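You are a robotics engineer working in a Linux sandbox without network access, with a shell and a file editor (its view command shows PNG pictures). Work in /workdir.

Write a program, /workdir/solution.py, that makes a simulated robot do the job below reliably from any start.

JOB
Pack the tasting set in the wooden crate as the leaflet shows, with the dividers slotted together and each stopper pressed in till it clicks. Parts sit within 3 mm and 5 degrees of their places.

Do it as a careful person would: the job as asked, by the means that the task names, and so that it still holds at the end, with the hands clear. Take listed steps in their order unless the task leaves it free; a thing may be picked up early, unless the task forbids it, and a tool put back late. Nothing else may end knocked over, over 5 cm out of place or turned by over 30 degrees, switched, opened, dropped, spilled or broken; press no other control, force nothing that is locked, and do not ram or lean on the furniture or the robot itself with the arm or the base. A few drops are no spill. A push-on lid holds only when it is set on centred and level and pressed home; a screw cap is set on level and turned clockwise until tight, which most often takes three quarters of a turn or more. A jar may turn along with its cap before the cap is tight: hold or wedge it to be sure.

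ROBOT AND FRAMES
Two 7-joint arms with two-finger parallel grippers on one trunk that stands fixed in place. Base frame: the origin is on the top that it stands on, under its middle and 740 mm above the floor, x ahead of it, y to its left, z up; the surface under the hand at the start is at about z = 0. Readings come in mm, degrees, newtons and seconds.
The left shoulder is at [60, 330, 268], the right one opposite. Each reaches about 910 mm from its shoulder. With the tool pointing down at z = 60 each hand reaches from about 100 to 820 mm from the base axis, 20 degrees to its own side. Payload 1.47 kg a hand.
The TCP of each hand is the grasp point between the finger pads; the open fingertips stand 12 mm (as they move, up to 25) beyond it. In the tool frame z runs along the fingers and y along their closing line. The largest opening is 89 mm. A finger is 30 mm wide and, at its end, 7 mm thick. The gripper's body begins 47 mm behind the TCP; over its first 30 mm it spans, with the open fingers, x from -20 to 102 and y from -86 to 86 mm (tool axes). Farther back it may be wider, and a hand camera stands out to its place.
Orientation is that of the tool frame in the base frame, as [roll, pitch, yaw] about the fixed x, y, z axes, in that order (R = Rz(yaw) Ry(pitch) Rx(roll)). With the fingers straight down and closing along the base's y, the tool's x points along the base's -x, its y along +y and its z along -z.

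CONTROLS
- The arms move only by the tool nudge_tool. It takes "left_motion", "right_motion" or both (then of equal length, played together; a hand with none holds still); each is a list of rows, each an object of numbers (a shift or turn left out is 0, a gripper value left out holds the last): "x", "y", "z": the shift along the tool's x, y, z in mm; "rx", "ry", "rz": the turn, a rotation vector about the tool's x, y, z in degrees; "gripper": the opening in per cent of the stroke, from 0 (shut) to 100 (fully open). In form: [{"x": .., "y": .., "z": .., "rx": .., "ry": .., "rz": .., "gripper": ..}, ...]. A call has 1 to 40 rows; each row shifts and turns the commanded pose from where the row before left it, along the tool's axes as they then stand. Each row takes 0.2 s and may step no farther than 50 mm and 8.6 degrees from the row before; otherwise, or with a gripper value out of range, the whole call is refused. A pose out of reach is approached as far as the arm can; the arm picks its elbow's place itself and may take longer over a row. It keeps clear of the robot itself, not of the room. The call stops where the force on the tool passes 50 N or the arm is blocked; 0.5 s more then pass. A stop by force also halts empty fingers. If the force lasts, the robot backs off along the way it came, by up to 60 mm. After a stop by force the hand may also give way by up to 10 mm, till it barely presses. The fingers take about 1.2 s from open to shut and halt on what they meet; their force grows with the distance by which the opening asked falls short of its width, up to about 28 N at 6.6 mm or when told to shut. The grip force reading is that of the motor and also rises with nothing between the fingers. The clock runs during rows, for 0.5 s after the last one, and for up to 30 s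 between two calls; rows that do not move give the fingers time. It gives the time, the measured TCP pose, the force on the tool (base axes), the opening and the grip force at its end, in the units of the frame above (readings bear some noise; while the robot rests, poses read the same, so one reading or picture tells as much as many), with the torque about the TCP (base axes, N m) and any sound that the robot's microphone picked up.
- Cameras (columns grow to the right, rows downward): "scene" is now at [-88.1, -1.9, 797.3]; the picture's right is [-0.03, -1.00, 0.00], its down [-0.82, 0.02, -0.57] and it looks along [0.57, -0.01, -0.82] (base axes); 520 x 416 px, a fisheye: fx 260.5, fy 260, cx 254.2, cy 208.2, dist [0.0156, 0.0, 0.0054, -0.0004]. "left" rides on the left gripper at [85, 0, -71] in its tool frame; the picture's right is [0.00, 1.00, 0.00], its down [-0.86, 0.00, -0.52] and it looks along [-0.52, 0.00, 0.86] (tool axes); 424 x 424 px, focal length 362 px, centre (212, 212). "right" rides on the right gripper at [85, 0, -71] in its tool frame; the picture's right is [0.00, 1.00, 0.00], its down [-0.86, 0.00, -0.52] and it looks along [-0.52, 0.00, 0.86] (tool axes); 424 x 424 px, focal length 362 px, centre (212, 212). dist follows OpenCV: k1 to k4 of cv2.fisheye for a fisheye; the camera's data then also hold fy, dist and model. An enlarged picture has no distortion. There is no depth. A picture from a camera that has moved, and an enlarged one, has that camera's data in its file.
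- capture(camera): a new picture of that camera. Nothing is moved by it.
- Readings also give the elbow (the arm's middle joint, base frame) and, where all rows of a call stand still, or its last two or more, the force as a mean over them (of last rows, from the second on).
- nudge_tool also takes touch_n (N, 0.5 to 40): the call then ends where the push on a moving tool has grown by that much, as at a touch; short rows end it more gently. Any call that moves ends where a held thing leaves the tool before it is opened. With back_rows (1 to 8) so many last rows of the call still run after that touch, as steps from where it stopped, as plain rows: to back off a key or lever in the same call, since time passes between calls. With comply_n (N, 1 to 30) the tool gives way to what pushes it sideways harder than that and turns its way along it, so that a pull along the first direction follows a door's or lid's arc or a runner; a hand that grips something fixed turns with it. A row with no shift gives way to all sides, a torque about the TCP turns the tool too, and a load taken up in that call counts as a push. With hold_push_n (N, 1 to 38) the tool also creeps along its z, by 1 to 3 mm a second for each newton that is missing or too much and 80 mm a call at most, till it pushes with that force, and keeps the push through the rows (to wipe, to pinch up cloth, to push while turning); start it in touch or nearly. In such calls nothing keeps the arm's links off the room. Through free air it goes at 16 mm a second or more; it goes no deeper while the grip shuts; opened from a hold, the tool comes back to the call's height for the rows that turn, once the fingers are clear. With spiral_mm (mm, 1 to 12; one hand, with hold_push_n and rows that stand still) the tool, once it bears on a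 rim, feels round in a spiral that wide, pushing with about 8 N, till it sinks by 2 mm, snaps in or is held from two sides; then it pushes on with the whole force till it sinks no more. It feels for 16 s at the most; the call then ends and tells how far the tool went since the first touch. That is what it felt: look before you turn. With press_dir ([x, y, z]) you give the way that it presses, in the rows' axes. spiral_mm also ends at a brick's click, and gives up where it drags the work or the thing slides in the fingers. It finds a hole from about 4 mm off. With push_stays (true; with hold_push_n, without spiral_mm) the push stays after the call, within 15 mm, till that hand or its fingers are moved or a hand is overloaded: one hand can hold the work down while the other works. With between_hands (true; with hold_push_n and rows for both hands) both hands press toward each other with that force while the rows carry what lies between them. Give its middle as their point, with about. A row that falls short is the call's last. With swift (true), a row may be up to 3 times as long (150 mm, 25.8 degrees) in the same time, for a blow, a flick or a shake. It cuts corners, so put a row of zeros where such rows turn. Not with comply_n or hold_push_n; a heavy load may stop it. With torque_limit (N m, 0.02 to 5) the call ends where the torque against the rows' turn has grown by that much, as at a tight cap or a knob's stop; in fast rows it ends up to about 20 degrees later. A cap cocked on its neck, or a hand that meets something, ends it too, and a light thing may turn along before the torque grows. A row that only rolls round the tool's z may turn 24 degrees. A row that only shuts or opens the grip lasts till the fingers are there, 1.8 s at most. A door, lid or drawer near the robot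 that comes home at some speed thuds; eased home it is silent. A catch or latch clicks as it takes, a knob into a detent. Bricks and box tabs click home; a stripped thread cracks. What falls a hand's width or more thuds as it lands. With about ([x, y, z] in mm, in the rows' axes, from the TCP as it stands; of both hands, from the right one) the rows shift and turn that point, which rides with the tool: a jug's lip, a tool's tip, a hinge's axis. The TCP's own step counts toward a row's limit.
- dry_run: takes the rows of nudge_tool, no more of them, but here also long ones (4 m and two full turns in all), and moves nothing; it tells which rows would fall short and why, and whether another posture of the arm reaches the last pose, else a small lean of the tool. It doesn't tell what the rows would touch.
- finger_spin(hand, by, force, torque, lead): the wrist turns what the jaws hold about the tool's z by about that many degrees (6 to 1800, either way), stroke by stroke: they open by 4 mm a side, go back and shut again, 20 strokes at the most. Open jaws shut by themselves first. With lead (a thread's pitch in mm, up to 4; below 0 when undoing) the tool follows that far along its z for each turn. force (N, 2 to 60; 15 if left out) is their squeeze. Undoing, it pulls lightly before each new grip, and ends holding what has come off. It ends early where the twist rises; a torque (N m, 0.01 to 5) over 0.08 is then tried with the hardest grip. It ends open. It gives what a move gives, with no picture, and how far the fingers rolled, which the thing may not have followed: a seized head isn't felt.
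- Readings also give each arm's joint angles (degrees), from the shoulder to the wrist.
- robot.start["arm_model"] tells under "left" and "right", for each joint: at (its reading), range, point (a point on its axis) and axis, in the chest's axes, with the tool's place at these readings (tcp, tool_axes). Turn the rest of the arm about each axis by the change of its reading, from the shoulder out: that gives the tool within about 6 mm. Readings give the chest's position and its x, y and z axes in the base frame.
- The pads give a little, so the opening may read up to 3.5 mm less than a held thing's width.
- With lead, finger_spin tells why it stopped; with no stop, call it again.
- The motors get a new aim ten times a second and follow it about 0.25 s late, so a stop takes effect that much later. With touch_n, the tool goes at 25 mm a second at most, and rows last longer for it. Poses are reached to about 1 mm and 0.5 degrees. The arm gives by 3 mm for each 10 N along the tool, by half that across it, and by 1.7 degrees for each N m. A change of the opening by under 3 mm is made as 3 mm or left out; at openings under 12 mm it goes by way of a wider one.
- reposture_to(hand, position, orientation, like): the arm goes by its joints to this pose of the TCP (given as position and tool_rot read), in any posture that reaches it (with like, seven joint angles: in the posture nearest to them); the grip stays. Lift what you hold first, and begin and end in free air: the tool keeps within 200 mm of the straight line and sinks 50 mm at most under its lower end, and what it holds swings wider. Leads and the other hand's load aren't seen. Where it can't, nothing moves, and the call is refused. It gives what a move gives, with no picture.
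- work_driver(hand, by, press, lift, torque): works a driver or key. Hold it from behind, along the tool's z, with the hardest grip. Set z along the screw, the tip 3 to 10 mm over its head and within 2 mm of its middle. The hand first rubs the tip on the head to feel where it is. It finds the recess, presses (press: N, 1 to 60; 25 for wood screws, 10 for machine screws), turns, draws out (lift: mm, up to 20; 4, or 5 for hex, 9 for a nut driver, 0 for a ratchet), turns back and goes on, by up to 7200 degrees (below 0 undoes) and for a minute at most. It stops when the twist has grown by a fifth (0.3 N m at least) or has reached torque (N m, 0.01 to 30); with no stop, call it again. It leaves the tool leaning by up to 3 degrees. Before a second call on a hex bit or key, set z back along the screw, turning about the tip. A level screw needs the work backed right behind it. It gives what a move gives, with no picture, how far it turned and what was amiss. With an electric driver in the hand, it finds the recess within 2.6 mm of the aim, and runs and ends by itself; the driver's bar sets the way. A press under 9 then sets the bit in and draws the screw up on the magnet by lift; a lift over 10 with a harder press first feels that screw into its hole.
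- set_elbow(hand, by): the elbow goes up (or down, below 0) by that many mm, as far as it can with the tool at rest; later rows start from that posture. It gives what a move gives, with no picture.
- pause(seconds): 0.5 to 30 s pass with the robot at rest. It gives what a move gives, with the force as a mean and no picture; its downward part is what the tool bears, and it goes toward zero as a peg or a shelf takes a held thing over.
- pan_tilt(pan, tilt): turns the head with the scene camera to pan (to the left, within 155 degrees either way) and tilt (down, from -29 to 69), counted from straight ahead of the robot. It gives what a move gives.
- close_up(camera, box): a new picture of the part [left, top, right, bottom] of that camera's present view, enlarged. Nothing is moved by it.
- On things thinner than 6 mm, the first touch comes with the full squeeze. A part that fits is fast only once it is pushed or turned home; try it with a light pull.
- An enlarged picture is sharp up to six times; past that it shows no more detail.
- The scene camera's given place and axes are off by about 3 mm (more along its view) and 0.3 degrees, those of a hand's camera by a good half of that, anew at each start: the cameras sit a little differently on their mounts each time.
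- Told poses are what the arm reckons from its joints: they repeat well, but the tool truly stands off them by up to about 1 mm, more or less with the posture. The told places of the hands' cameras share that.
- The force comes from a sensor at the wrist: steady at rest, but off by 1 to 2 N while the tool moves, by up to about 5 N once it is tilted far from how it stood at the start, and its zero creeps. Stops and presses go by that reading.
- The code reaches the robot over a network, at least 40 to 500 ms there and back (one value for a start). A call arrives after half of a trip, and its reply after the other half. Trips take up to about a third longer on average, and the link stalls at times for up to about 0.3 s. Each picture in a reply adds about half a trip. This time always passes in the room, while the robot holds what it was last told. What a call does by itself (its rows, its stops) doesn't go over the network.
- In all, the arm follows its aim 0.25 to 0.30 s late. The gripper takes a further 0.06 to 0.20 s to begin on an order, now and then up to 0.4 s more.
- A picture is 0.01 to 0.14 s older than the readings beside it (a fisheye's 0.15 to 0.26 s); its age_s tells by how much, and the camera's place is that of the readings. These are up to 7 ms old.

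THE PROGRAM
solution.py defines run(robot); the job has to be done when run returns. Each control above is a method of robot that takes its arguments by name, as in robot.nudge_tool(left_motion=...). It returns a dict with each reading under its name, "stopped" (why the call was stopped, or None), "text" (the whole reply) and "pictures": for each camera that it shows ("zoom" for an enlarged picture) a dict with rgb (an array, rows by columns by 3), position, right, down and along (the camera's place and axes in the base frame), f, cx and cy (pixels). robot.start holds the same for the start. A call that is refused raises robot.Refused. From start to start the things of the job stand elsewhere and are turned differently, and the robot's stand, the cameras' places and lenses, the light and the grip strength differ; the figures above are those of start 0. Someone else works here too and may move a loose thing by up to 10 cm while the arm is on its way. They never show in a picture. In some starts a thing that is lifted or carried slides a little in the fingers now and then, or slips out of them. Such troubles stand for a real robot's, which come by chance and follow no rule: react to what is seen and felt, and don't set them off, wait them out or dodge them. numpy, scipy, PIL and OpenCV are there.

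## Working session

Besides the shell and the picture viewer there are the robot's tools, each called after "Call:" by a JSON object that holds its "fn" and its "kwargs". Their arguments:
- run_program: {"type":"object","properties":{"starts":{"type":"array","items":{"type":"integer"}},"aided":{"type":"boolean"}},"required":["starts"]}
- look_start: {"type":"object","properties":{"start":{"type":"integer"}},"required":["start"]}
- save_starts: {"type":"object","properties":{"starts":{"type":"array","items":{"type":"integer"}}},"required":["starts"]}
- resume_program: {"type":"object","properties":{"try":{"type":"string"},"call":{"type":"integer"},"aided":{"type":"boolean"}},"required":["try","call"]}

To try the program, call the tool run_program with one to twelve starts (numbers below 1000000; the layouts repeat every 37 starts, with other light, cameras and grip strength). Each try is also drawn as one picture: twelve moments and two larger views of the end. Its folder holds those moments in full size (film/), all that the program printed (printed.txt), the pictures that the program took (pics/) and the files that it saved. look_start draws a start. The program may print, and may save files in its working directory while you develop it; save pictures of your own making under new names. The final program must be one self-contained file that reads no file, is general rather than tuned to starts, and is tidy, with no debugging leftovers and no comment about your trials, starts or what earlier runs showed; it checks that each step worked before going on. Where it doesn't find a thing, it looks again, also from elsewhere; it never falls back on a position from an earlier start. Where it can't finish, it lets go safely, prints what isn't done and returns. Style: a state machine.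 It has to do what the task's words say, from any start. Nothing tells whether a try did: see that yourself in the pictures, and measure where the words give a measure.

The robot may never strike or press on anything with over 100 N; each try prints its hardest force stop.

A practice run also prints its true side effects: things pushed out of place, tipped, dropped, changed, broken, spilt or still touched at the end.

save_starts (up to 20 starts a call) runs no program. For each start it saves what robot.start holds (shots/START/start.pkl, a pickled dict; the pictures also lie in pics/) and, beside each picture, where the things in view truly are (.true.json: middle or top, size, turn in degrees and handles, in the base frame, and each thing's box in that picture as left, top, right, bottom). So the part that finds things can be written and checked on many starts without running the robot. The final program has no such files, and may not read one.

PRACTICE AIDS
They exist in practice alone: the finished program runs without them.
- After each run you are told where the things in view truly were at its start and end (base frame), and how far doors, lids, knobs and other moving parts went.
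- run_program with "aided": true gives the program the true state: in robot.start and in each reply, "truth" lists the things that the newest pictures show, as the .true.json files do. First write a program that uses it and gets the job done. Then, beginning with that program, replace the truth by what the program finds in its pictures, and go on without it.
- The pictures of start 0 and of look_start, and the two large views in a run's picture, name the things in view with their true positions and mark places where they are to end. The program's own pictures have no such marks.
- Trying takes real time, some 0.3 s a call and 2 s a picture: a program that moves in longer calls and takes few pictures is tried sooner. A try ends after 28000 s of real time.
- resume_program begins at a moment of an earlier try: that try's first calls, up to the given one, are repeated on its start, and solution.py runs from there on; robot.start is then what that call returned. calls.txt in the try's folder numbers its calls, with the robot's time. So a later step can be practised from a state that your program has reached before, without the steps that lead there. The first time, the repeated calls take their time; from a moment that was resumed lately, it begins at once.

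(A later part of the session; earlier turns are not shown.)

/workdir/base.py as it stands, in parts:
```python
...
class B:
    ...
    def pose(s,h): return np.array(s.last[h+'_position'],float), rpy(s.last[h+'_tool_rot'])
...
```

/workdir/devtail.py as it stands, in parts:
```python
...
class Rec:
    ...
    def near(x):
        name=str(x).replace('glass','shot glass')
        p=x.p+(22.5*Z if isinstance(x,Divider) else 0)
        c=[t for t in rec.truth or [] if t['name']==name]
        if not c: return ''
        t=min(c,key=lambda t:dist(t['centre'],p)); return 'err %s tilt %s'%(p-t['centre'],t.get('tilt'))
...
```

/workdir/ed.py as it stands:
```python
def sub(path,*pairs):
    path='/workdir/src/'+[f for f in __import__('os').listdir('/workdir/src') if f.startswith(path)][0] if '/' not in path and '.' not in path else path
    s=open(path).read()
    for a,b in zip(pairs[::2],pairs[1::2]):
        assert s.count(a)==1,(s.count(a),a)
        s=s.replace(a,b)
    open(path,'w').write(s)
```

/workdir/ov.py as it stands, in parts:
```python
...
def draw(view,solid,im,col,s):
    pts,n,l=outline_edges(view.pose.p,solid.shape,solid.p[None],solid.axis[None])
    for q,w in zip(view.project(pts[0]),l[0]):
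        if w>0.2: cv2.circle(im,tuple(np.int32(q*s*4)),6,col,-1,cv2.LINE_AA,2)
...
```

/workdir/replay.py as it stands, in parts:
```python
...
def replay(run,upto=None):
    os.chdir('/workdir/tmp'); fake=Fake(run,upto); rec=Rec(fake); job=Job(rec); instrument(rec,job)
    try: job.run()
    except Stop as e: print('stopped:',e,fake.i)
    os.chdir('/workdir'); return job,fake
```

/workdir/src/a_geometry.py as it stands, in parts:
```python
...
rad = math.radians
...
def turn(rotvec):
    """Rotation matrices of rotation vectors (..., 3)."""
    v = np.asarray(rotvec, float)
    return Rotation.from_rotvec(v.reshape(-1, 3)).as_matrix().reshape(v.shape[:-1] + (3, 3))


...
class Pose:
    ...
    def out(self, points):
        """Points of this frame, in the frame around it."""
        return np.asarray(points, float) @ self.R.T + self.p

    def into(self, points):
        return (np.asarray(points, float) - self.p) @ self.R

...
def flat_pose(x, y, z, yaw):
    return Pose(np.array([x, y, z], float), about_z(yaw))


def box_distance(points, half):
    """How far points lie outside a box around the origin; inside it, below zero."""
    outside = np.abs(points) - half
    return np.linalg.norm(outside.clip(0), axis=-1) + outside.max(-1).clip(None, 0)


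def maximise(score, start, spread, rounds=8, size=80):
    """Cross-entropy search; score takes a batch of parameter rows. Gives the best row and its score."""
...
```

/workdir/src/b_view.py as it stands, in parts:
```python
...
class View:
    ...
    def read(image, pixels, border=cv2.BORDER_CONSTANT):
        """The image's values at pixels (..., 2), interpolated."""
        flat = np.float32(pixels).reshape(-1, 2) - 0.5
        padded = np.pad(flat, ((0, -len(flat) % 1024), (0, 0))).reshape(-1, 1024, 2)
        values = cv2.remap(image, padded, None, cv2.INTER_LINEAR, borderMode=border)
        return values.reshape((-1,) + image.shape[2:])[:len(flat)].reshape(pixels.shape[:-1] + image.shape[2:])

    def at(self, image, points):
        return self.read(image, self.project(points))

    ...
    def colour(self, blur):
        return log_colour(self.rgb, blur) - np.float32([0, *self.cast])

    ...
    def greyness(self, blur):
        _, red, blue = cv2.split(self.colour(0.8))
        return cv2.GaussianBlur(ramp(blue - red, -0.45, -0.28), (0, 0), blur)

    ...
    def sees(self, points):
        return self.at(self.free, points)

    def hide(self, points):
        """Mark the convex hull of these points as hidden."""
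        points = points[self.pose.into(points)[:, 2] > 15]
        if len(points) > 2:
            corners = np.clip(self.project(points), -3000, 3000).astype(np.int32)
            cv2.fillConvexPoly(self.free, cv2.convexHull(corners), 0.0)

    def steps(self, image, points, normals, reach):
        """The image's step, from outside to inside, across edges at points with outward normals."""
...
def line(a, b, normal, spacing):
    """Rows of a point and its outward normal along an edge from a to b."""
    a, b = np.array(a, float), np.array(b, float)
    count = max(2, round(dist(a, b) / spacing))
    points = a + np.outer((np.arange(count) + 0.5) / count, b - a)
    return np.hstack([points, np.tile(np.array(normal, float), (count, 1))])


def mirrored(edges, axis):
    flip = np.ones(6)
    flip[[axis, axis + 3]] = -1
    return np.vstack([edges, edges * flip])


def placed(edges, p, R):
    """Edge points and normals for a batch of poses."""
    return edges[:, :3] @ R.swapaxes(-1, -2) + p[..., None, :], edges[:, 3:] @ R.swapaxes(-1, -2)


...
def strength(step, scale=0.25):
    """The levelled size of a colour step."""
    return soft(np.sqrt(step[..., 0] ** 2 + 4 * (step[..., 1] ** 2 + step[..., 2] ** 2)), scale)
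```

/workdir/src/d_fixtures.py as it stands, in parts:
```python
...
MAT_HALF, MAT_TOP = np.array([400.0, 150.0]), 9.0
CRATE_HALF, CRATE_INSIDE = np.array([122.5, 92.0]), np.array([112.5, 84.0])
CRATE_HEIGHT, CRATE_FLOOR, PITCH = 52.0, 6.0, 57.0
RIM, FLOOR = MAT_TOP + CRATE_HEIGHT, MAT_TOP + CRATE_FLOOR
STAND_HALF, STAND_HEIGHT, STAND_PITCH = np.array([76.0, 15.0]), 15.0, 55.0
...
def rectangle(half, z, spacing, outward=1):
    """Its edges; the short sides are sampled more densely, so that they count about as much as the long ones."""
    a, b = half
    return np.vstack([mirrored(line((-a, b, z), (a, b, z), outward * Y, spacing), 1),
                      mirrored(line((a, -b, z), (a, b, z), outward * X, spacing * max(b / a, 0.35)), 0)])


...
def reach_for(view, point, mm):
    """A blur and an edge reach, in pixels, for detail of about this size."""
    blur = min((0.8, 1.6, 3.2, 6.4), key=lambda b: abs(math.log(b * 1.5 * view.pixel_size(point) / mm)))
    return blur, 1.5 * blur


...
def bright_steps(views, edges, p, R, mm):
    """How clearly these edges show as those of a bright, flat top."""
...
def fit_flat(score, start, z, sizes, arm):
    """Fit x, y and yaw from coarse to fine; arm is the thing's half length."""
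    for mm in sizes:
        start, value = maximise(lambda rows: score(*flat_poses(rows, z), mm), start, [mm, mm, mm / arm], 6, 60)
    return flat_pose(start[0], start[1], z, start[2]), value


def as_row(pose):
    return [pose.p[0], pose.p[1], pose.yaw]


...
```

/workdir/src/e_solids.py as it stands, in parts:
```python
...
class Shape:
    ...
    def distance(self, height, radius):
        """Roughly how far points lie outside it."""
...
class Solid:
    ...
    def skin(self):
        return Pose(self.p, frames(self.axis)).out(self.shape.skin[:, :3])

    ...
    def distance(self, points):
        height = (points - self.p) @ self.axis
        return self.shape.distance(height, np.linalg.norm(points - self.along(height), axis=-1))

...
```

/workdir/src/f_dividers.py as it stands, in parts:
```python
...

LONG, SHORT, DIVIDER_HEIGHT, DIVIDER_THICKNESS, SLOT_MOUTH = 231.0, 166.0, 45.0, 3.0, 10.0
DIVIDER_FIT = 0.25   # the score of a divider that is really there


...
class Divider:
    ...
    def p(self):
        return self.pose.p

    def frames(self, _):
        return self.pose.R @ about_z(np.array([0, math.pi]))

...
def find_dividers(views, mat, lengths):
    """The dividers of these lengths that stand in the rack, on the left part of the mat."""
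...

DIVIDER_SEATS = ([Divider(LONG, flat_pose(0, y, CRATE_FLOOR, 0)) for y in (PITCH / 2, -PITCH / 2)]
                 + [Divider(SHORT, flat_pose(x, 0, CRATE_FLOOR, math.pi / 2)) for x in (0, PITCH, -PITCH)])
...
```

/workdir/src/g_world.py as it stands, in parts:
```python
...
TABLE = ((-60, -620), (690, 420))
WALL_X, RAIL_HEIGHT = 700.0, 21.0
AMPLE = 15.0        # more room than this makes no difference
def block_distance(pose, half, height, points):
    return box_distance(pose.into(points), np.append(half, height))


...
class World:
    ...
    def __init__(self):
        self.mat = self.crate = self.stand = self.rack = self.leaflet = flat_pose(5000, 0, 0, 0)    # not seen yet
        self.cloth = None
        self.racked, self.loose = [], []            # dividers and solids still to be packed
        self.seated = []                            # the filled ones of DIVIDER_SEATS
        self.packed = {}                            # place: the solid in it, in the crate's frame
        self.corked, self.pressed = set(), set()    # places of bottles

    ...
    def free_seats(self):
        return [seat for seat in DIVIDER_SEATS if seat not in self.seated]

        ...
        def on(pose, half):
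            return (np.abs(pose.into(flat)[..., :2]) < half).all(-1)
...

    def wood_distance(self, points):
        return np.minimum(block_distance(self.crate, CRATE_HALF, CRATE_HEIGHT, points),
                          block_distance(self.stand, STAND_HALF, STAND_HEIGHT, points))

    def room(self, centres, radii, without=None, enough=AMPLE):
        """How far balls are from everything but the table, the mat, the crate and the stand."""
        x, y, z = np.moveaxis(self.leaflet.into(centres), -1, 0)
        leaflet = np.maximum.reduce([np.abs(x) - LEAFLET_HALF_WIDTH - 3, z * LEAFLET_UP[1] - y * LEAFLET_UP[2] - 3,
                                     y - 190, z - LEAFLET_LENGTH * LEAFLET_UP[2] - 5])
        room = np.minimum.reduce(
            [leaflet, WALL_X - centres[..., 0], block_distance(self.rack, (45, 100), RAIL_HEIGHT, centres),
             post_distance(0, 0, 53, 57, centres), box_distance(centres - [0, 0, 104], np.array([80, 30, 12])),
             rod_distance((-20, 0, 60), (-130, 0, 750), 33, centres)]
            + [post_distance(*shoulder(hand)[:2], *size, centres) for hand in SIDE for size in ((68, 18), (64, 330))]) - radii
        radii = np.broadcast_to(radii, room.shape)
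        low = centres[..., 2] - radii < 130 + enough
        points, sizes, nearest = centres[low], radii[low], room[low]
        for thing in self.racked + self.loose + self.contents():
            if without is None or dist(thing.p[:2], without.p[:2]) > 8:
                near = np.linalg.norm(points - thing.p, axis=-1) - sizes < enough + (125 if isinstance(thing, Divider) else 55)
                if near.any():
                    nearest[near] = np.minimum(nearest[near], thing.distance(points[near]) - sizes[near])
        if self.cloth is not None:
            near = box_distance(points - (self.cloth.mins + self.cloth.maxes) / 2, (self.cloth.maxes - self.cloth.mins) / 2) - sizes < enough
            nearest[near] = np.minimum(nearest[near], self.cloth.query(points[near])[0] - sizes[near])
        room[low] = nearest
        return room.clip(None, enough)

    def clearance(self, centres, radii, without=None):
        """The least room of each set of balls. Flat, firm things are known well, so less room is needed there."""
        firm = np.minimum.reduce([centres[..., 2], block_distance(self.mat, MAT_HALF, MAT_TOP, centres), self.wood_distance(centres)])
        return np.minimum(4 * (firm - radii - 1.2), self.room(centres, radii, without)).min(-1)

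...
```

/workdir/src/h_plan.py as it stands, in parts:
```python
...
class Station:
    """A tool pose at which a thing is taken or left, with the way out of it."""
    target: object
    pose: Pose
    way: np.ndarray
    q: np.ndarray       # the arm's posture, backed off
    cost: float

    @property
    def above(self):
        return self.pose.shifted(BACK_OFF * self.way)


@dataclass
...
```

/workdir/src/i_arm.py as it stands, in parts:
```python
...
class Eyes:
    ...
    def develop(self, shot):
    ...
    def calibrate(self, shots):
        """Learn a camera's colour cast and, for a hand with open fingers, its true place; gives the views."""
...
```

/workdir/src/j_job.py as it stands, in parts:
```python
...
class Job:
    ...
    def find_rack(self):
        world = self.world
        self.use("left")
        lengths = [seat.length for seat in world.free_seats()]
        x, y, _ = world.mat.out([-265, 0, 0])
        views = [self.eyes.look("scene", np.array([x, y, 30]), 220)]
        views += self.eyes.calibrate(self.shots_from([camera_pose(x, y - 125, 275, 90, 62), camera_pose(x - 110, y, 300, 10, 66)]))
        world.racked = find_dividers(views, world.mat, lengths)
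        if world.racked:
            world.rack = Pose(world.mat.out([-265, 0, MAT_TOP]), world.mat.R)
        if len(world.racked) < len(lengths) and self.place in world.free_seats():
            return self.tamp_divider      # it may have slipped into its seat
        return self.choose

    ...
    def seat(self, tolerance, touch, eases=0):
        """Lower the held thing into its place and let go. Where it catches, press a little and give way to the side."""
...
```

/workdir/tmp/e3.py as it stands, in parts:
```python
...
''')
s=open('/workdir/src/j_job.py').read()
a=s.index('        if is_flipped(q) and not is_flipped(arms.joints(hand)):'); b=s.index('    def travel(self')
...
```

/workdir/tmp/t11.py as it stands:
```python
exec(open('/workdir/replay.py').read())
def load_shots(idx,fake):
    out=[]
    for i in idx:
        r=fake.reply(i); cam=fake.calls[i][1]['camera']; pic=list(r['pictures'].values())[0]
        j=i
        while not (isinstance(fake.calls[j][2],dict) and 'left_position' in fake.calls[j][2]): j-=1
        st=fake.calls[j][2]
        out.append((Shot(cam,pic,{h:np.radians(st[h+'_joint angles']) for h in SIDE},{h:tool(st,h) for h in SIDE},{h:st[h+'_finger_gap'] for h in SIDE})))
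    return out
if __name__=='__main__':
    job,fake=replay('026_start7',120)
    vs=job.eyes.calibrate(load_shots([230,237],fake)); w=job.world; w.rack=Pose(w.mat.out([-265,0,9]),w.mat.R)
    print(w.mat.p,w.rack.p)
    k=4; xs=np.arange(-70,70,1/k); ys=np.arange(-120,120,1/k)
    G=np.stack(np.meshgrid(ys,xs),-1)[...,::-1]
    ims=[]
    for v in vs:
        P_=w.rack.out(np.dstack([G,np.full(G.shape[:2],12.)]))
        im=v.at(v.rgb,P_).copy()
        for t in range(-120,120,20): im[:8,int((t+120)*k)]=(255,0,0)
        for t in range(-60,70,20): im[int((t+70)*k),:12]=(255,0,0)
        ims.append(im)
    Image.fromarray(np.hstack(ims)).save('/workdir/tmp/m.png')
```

View /workdir/tmp/m.png

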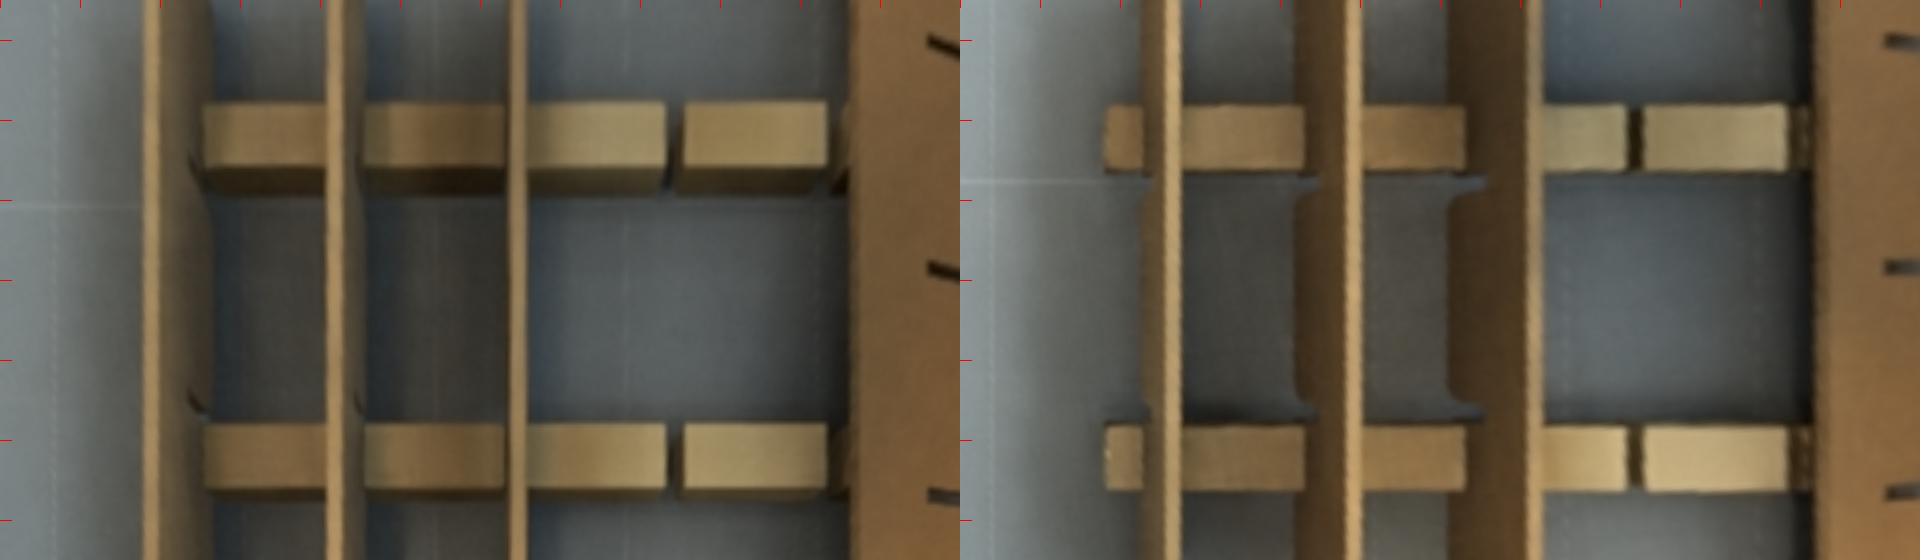

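```bash
cd /workdir && cp -r src tmp/src_before_fallen
cat > tmp/e14.py <<'EOF'
from ed import sub
sub('f','''LONG, SHORT, DIVIDER_HEIGHT, DIVIDER_THICKNESS, SLOT_MOUTH = 231.0, 166.0, 45.0, 3.0, 10.0
DIVIDER_FIT = 0.25   # the score of a divider that is really there
''','''LONG, SHORT, DIVIDER_HEIGHT, DIVIDER_THICKNESS = 231.0, 166.0, 45.0, 3.0
SLOT_WIDTH, SLOT_MOUTH = 4.2, 10.0
RAIL_HALF, RAIL_HEIGHT, RAIL_OFFSET, RACK_PITCH = np.array([8.0, 92.0]), 12.0, 40.0, 40.0
RAIL_EDGES = mirrored(rectangle(RAIL_HALF, RAIL_HEIGHT, 4) + [RAIL_OFFSET, 0, 0, 0, 0, 0], 0)
DIVIDER_FIT = 0.25   # the score of a standing divider that is really there
FALLEN_FIT = 0.3     # and of a fallen one
''',
'''    pose: Pose

    def __str__''','''    pose: Pose
    fallen: bool = False

    def __str__''',
'''    def frames(self, _):''','''    @property
    def middle(self):
        return self.pose.out(DIVIDER_HEIGHT / 2 * Z)

    def frames(self, _):''',
'''DIVIDER_SEATS = (''','''def fit_rack(views, guess):
    return fit_flat(lambda p, R, mm: bright_steps(views, RAIL_EDGES, p, R, mm), as_row(guess), MAT_TOP, (3, 1.5, 0.8), 90)[0]


def stands_in(rack, divider):
    ends = rack.into(divider.pose.out([divider.length / 2 * X, -divider.length / 2 * X]))[:, 1] / RACK_PITCH
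    return RACK_PITCH * np.abs(ends - np.round(ends.mean())).max() < 5


@lru_cache(None)
def face_marks(length, spacing):
    """Around a divider's middle: its outline, the sides of its slots, and lines on its face that cross no edge."""
    a, b = length / 2, DIVIDER_HEIGHT / 2
    slots, up = ([-PITCH, 0, PITCH], 1) if length == LONG else ([-PITCH / 2, PITCH / 2], -1)
    return (np.vstack([mirrored(line((5 - a, 0, b), (a - 5, 0, b), Z, spacing), 2),
                       mirrored(line((a, 0, 6 - b), (a, 0, b - 6), X, spacing / 3), 0)]),
            np.vstack([line((x + side * SLOT_WIDTH / 2, 0, 3 * up), (x + side * SLOT_WIDTH / 2, 0, 15 * up), -side * X, 4)
                       for x in slots for side in (-1, 1)]),
            np.vstack([line((12 - a, 0, -6 * up), (a - 12, 0, -6 * up), normal, spacing) for normal in (X, Z)]))


def fallen_score(views, length, p, R, mm):
    """How clearly a divider shows with its middle at these poses: as a plain wooden face with an outline and slots."""
    outline, slots, face = face_marks(length, 6 * max(mm, 1.5))
    total = 0
    for view in views:
        blur, reach = reach_for(view, p[0], mm)
        for edges, weight in [(outline, 1.0), (face, -0.8)] + [(slots, 0.4)] * (mm < 3):
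            total = total + weight * strength(view.steps(view.colour(blur), *placed(edges, p, R), reach)).mean(1)
        total = total - 0.5 * view.at(view.greyness(blur) * view.free, placed(face, p, R)[0]).mean(1)
    return total / len(views)


def fit_fallen(views, divider, shift, swing, sizes=(2.5, 1.5, 0.8)):
    """Fit a divider in any pose. It may shift by about each row of shift and swing by about each row of swing."""
    def poses(rows):
        return divider.middle + rows[:, :len(shift)] @ shift, turn(rows[:, len(shift):] @ swing) @ divider.pose.R
    row = np.zeros(len(shift) + len(swing))
    for k, mm in enumerate(sizes):
        row, value = maximise(lambda rows: fallen_score(views, divider.length, *poses(rows), mm) - 0.003 * (rows ** 2).sum(1),
                              row, np.full(len(row), 0.5 ** k), 8, 20 * len(row))
    (p,), (R,) = poses(row[None])
    seen = replace(divider, pose=Pose(p - DIVIDER_HEIGHT / 2 * R[:, 2], R))
    return seen, value / max(np.mean([view.sees(seen.skin()) for view in views]), 0.3)


def find_fallen(views, near, solid_distance):
    """The best pose of a divider that has fallen near there: many are drawn, and the best ones are bred ever finer."""
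    rng, count, arm = np.random.default_rng(0), 60000, near.length / 2
    wide = rng.choice([1.0, 2.5], (count, 1))
    rows = np.column_stack([near.middle[:2] + wide * rng.normal(0, 35, (count, 2)), rng.uniform(3, RIM + 10, count),
                            rng.uniform(-2.4, 2.4, count), rng.normal(0, 0.1, count), near.pose.yaw + wide[:, 0] ** 2 * rng.normal(0, 0.15, count)])
    body = face_marks(near.length, 16)[0]

    def poses(rows):
        return rows[:, :3], Rotation.from_euler("xyz", rows[:, 3:]).as_matrix()

    def misfit(p, R):
        """How far it is from resting on something: in it, or above it."""
        return np.abs(solid_distance(placed(body, p, R)[0]).min(1) - DIVIDER_THICKNESS / 2)
    for mm, kept in ((8, 3000), (6, 1500), (4, 600), (2.5, 200), (2, 60), (1.5, 1)):
        values = np.concatenate([fallen_score(views, near.length, *poses(part), mm) - 0.015 * (misfit(*poses(part)) - mm / 2).clip(0)
                                 for part in np.array_split(rows, len(rows) // 4000 + 1)])
        best = rows[np.argsort(-values)[:kept]]
        rows = np.repeat(best, 6, 0)
        rows = np.vstack([best, rows + 0.6 * mm * rng.standard_normal(rows.shape) / [1, 1, 1, 18, arm, arm]])
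    (p,), (R,) = poses(best)
    return max((fit_fallen(views, Divider(near.length, Pose(p - DIVIDER_HEIGHT / 2 * side[:, 2], side), True),
                           R.T * [[4], [2], [2]], R.T * [[rad(6)], [rad(1)], [rad(1)]]) for side in (R, R * [1, -1, -1])),
               key=lambda fit: fit[1])


DIVIDER_SEATS = (''')
sub('g','WALL_X, RAIL_HEIGHT = 700.0, 21.0','WALL_X = 700.0',
'''    def wood_distance(self, points):
        return np.minimum(block_distance(self.crate, CRATE_HALF, CRATE_HEIGHT, points),
                          block_distance(self.stand, STAND_HALF, STAND_HEIGHT, points))
''','''    def wood_distance(self, points):
        """From the crate and the stand. Once its cells are complete, the crate counts as a block."""
        crate = block_distance(self.crate, CRATE_HALF, CRATE_HEIGHT, points)
        if self.free_seats() and (inside := crate < AMPLE).any():
            local = self.crate.into(points[inside])
            hollow = box_distance(local - (CRATE_FLOOR + 100) * Z, np.append(CRATE_INSIDE, 100))
            crate[inside] = np.minimum.reduce([np.maximum(crate[inside], -hollow)] + [seat.distance(local) for seat in self.seated])
        return np.minimum(crate, block_distance(self.stand, STAND_HALF, STAND_HEIGHT, points))

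    def rack_distance(self, points):
        return box_distance(np.abs(self.rack.into(points)) - RAIL_OFFSET * X, np.append(RAIL_HALF, RAIL_HEIGHT))

    def firm_distance(self, points):
        return np.minimum.reduce([points[..., 2], block_distance(self.mat, MAT_HALF, MAT_TOP, points), self.wood_distance(points)])

    def support_distance(self, points):
        """From all that a fallen divider may rest on."""
        return np.minimum.reduce([self.firm_distance(points), self.rack_distance(points)] + [other.distance(points) for other in self.dividers])
''',
'block_distance(self.rack, (45, 100), RAIL_HEIGHT, centres),','self.rack_distance(centres),',
'''        firm = np.minimum.reduce([centres[..., 2], block_distance(self.mat, MAT_HALF, MAT_TOP, centres), self.wood_distance(centres)])
        return np.minimum(4 * (firm - radii - 1.2),''','''        return np.minimum(4 * (self.firm_distance(centres) - radii - 1.2),''',
'''        self.racked, self.loose = [], []            # dividers and solids still to be packed
''','''        self.other_arm = None                       # as balls, while both arms are over the table
        self.dividers, self.loose = [], []          # dividers and solids still to be packed
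''',
'self.racked + self.loose','self.dividers + self.loose',
'''        radii = np.broadcast_to(radii, room.shape)
''','''        if self.other_arm is not None:
            for *centre, radius in self.other_arm:
                room = np.minimum(room, np.linalg.norm(centres - centre, axis=-1) - radii - radius)
        radii = np.broadcast_to(radii, room.shape)
''')
import re
s=open('/workdir/src/j_job.py').read().replace('world.racked','world.dividers'); open('/workdir/src/j_job.py','w').write(s)
EOF
python3 tmp/e14.py && cat > tmp/t12.py <<'EOF'
__name__='x'
exec(open('/workdir/tmp/t11.py').read())
job,fake=replay('026_start7',120); w=job.world
vs=[job.eyes.develop(load_shots([223],fake)[0])]+job.eyes.calibrate(load_shots([230,237],fake))
w.dividers=find_dividers(vs,w.mat,[SHORT]*3+[LONG]); w.seated=[DIVIDER_SEATS[1]]
w.rack=fit_rack(vs,flat_pose(363,392,9,w.mat.yaw)); print(w.rack.p,np.degrees(w.rack.yaw),[stands_in(w.rack,d) for d in w.dividers])
for v in vs:
    for d in w.dividers: v.hide(d.skin())
t=time.time(); d,q=find_fallen(vs,Divider(LONG,flat_pose(445,398,79,-math.pi/2)),w.support_distance)
print(d.middle,d.pose.R.T.round(2).tolist(),np.degrees(np.arccos(d.pose.R[2,2])),q,time.time()-t)
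M=Pose(d.middle,d.pose.R)
Image.fromarray(np.hstack([draw(v,M.out(np.vstack(face_marks(LONG,6)[:2])[:,:3]),k=2)[:848] for v in vs[1:]])).save('/workdir/tmp/m.png')
EOF
python3 tmp/t12.py
```

```text
stopped: diverged at 54: nudge_tool was pause 54
[365.3 390.    9. ] -89.96141695854558 [np.True_, np.True_, np.True_]
[467.5 397.7  20.4] [[0.0, -1.0, -0.0], [-0.32, -0.0, -0.95], [0.95, 0.0, -0.32]] 108.93085431079237 0.83496666 4.888671159744263
```

```bash
cd /workdir && ls && wc -l src/* && cat build.py && cat ed.py && cat devtail.py
```

```text
base.py
build.py
cases.py
cl.py
collect.py
dev.py
devtail.py
ed.py
exp.py
kin.py
lg.sh
ov.py
pic.py
pics
replay.py
runs
shots
sm.py
solution.py
src
start0
tmp
tools.py
   129 src/a_geometry.py
   146 src/b_view.py
   170 src/c_robot.py
   137 src/d_fixtures.py
   321 src/e_solids.py
   162 src/f_dividers.py
   160 src/g_world.py
   271 src/h_plan.py
   183 src/i_arm.py
   717 src/j_job.py
  2396 total
"build.py [final] [KEY=VALUE ...]"
import sys,glob
s=''.join(open(f).read().rstrip('\n')+'\n' for f in sorted(glob.glob('/workdir/src/*.py')))
import re
s=re.sub(r'\n+(# -{60,})',r'\n\n\n\1',s)
if 'final' not in sys.argv:
    s+='\n\nOPT=dict(%s)\n'%','.join(a for a in sys.argv[1:] if '=' in a)+open('/workdir/devtail.py').read()
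open('/workdir/solution.py','w').write(s); compile(s,'solution.py','exec'); print(len(s.splitlines()),'lines')
def sub(path,*pairs):
    path='/workdir/src/'+[f for f in __import__('os').listdir('/workdir/src') if f.startswith(path)][0] if '/' not in path and '.' not in path else path
    s=open(path).read()
    for a,b in zip(pairs[::2],pairs[1::2]):
        assert s.count(a)==1,(s.count(a),a)
        s=s.replace(a,b)
    open(path,'w').write(s)
import pickle, time, traceback
np.set_printoptions(precision=1,suppress=True,linewidth=200)
class Rec:
    def __init__(s,robot):
        s.r=robot; s.start=robot.start; s.Refused=robot.Refused; s.calls=[]; s.truth=None; s.clock=0; s.f=open('log.txt','w'); s.wall=0
        s.first=s.strip(robot.start,True)
    def strip(s,r,keep=False):
        r=dict(r)
        if r.get('pictures') and not keep: r['pictures']={k:{a:b for a,b in v.items() if a!='rgb'} for k,v in r['pictures'].items()}
        return r
    def log(s,*a): print('%d/%.0f'%(len(s.calls),s.clock),*a,file=s.f,flush=True)
    def __getattr__(s,name):
        def call(**kw):
            try: r=getattr(s.r,name)(**kw)
            except s.Refused as e:
                s.calls.append((name,kw,str(e))); s.log('REFUSED',name,e); raise
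            s.calls.append((name,kw,s.strip(r))); s.clock=r.get('clock',s.clock)
            if r.get('truth'): s.truth=r['truth']
            if name=='dry_run' and 'every row is in reach' not in r['text']: s.log('  DRY',r['text'][:300].replace('\n',' '))
            if name=='reposture_to': s.log('  REPOSTURE',kw['hand'])
            if 'heard' in r.get('text',''): s.log('  ',[l for l in r['text'].split('\n') if 'heard' in l])
            return r
        return call
LAST=[0]
def instrument(rec,job):
    G=globals()
    def near(x):
        name=str(x).replace('glass','shot glass')
        p=x.p+(22.5*Z if isinstance(x,Divider) else 0)
        c=[t for t in rec.truth or [] if t['name']==name]
        if not c: return ''
        t=min(c,key=lambda t:dist(t['centre'],p)); return 'err %s tilt %s'%(p-t['centre'],t.get('tilt'))
    def d(x): return '%s %s'%(x,x.p)+(' yaw %.1f'%np.degrees(x.pose.yaw) if isinstance(x,Divider) else ' ax %s'%np.round(x.axis,2).tolist())
    def hook(owner,name,after):
        f=owner[name] if isinstance(owner,dict) else getattr(owner,name); f=getattr(f,'orig',f)
        def g(*a,**k):
            r=f(*a,**k); after(r,*a,**k); return r
        g.__name__=name; g.orig=f
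        if isinstance(owner,dict): owner[name]=g
        else: setattr(owner,name,g)
    def state(name):
        f=getattr(job,name)
        def g():
            rec.log('STATE',name,'cpu %.0f'%time.process_time())
            if OPT.get('stop')==name: return None
            if name=='recover' and job.troubles>OPT.get('most',4): return None
            try: return f()
            except Trouble as e: rec.log('TROUBLE',name,e); raise
        g.__name__=name; setattr(job,name,g)
    for n in 'begin survey take_stock find_rack choose take carry seat_divider seat_solid seat_stopper set_down drag centre tamp_divider press_stopper review recover'.split():
        if hasattr(job,n): state(n)
    import sys
    caller=lambda: sys._getframe(3).f_code.co_name
    hook(G,'fit_crate',lambda r,*a,**k: (r[1]<0.4 or caller()!='sight_crate' or any(dist(t['centre'][:2],r[0].p[:2])>1.3 for t in rec.truth or [] if 'crate' in t['name'])) and rec.log('  crate',caller(),r[0].p[:2],'%.1f q%.2f'%(np.degrees(r[0].yaw),r[1]),[np.array(t['centre'][:2]) for t in rec.truth or [] if 'crate' in t['name']]))
    hook(G,'find_mat',lambda r,*a,**k: rec.log('  mat',r[0].p[:2],'q%.2f'%r[1]))
    DV=[]; hook(G,'fit_divider',lambda r,*a,**k: DV.append(round(r[1],2)))
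    hook(job,'find_again',lambda r,x: isinstance(x,Divider) and rec.log('  div',d(r),'q',DV[-2:],near(r)))
    hook(G,'find_dividers',lambda r,*a,**k: rec.log('  rack',[d(x) for x in r]))
    hook(G,'fit_solid',lambda r,v,x,*a,**k: not LAST.__setitem__(0,r[1]) and caller() not in ('settle','sight_packed') and caller()!='sight_grasp' and sys._getframe(3).f_code.co_name!='take_stock' and rec.log('  fit',caller(),d(r[0]),'moved',r[0].p-x.p,'%.0fdeg q%.2f'%(np.degrees(math.acos(min(1,r[0].axis@x.axis))),r[1]),near(r[0])))
    hook(job,'identify',lambda r,v,sure,*a: rec.log('  identify',len(v),'views; unseen',[(s.name,c) for s,c in job.world.unseen()],*['\n      %s q%.2f %s'%(d(x),x.fit,near(x)) for x in job.world.loose if x not in sure]))
    def plan(p,thing,stages):
        rec.log('  plan',d(thing),p and '%s b%.0f w%.0f c%.0f/%.0f/%.0f lean %.0f/%.0f way %s to %s'%(p.hand,0 if isinstance(thing,Divider) else np.degrees(math.atan2(p.grasp.thing.axis[0],-p.grasp.thing.axis[2])),p.grasp.width,p.grasp.cost,p.pick.cost,p.put.cost,*[np.degrees(np.arccos(-x.pose.R[2,2].clip(-1,1))) for x in (p.pick,p.put)],p.pick.way,d(p.put.target)))
    hook(job.planner,'best_plan',plan)
    hook(job.planner,'drag_plan',lambda p,t: plan(p,t,0))
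    hook(job.planner,'route',lambda r,h,g,*a: r is None and rec.log('  NO ROUTE',job.arms.tool(h).p,g.p))
    def trav(r,pose,q=None,*a,**k):
        h=job.hand; q=posture(h,pose.p,pose.R)[0] if q is None else q; e=np.degrees(job.arms.joints(h)-q)
        if not r: rec.log('  NO WAY',pose.p)
        elif dist(forward(h,q)[2][3],job.arms.readings[h+'_elbow'])>70 or abs(e[6])>60: rec.log('  drift',h,e.round(),np.degrees(q).round())
    hook(job,'try_travel',trav)
    hook(job,'lower',lambda r,*a,**k: rec.log('  lower %.1f'%r,'xy',(job.arms.tool(job.hand).p-a[0].pose.p)[:2],'F',job.arms.readings[job.hand+'_wrist_force']))
    hook(job.arms,'shift',lambda r,h,s: s and caller() in ('seat','press_stopper') and rec.log('  shift',s[0],job.arms.tool(h).p,'F',job.arms.force(h)))
    hook(job,'sink_to',lambda r,*a: caller()=='seat' and rec.log('  sink %.1f'%r))
    def inhand(r,v):
        if job.grasp:
            x=job.grasp.thing.moved(job.arms.tool(job.hand)); ch=dist(job.grasp.thing.p,job.plan.grasp.thing.p)
            c=[t for t in rec.truth or [] if t['name']==str(x).replace('glass','shot glass')]; p=x.p+(22.5*Z if isinstance(x,Divider) else 0)
            e=min([dist(t['centre'],p) for t in c]+[99])
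            if ch>2.5 or 2.5<e<25: rec.log('  HELD',d(x),'changed %.1f'%ch,near(x),'gap',job.arms.gap(job.hand))
    hook(job,'sight_grasp',inhand)
    hook(job.arms,'grip',lambda r,h,g: g==0 and rec.log('  gap',job.arms.gap(h)))
    hook(job,'sight_packed',lambda r,v,p: rec.log('  offset',p,(r.p-p.p)[:2],'q%.2f'%LAST[0],near(r.moved(job.world.crate))) if r else rec.log('  UNSEEN',p,len(v),'views q%.2f'%LAST[0]))
def run(robot):
    rec=Rec(robot); job=Job(rec); instrument(rec,job)
    try: job.run()
    except Exception: traceback.print_exc(); rec.log(traceback.format_exc())
    finally:
        if not OPT.get('replay'): pickle.dump((rec.first,rec.calls),open('calls.pkl','wb'))
        print('calls',len(rec.calls),'clock',rec.clock,'cpu %.0f'%time.process_time())
```

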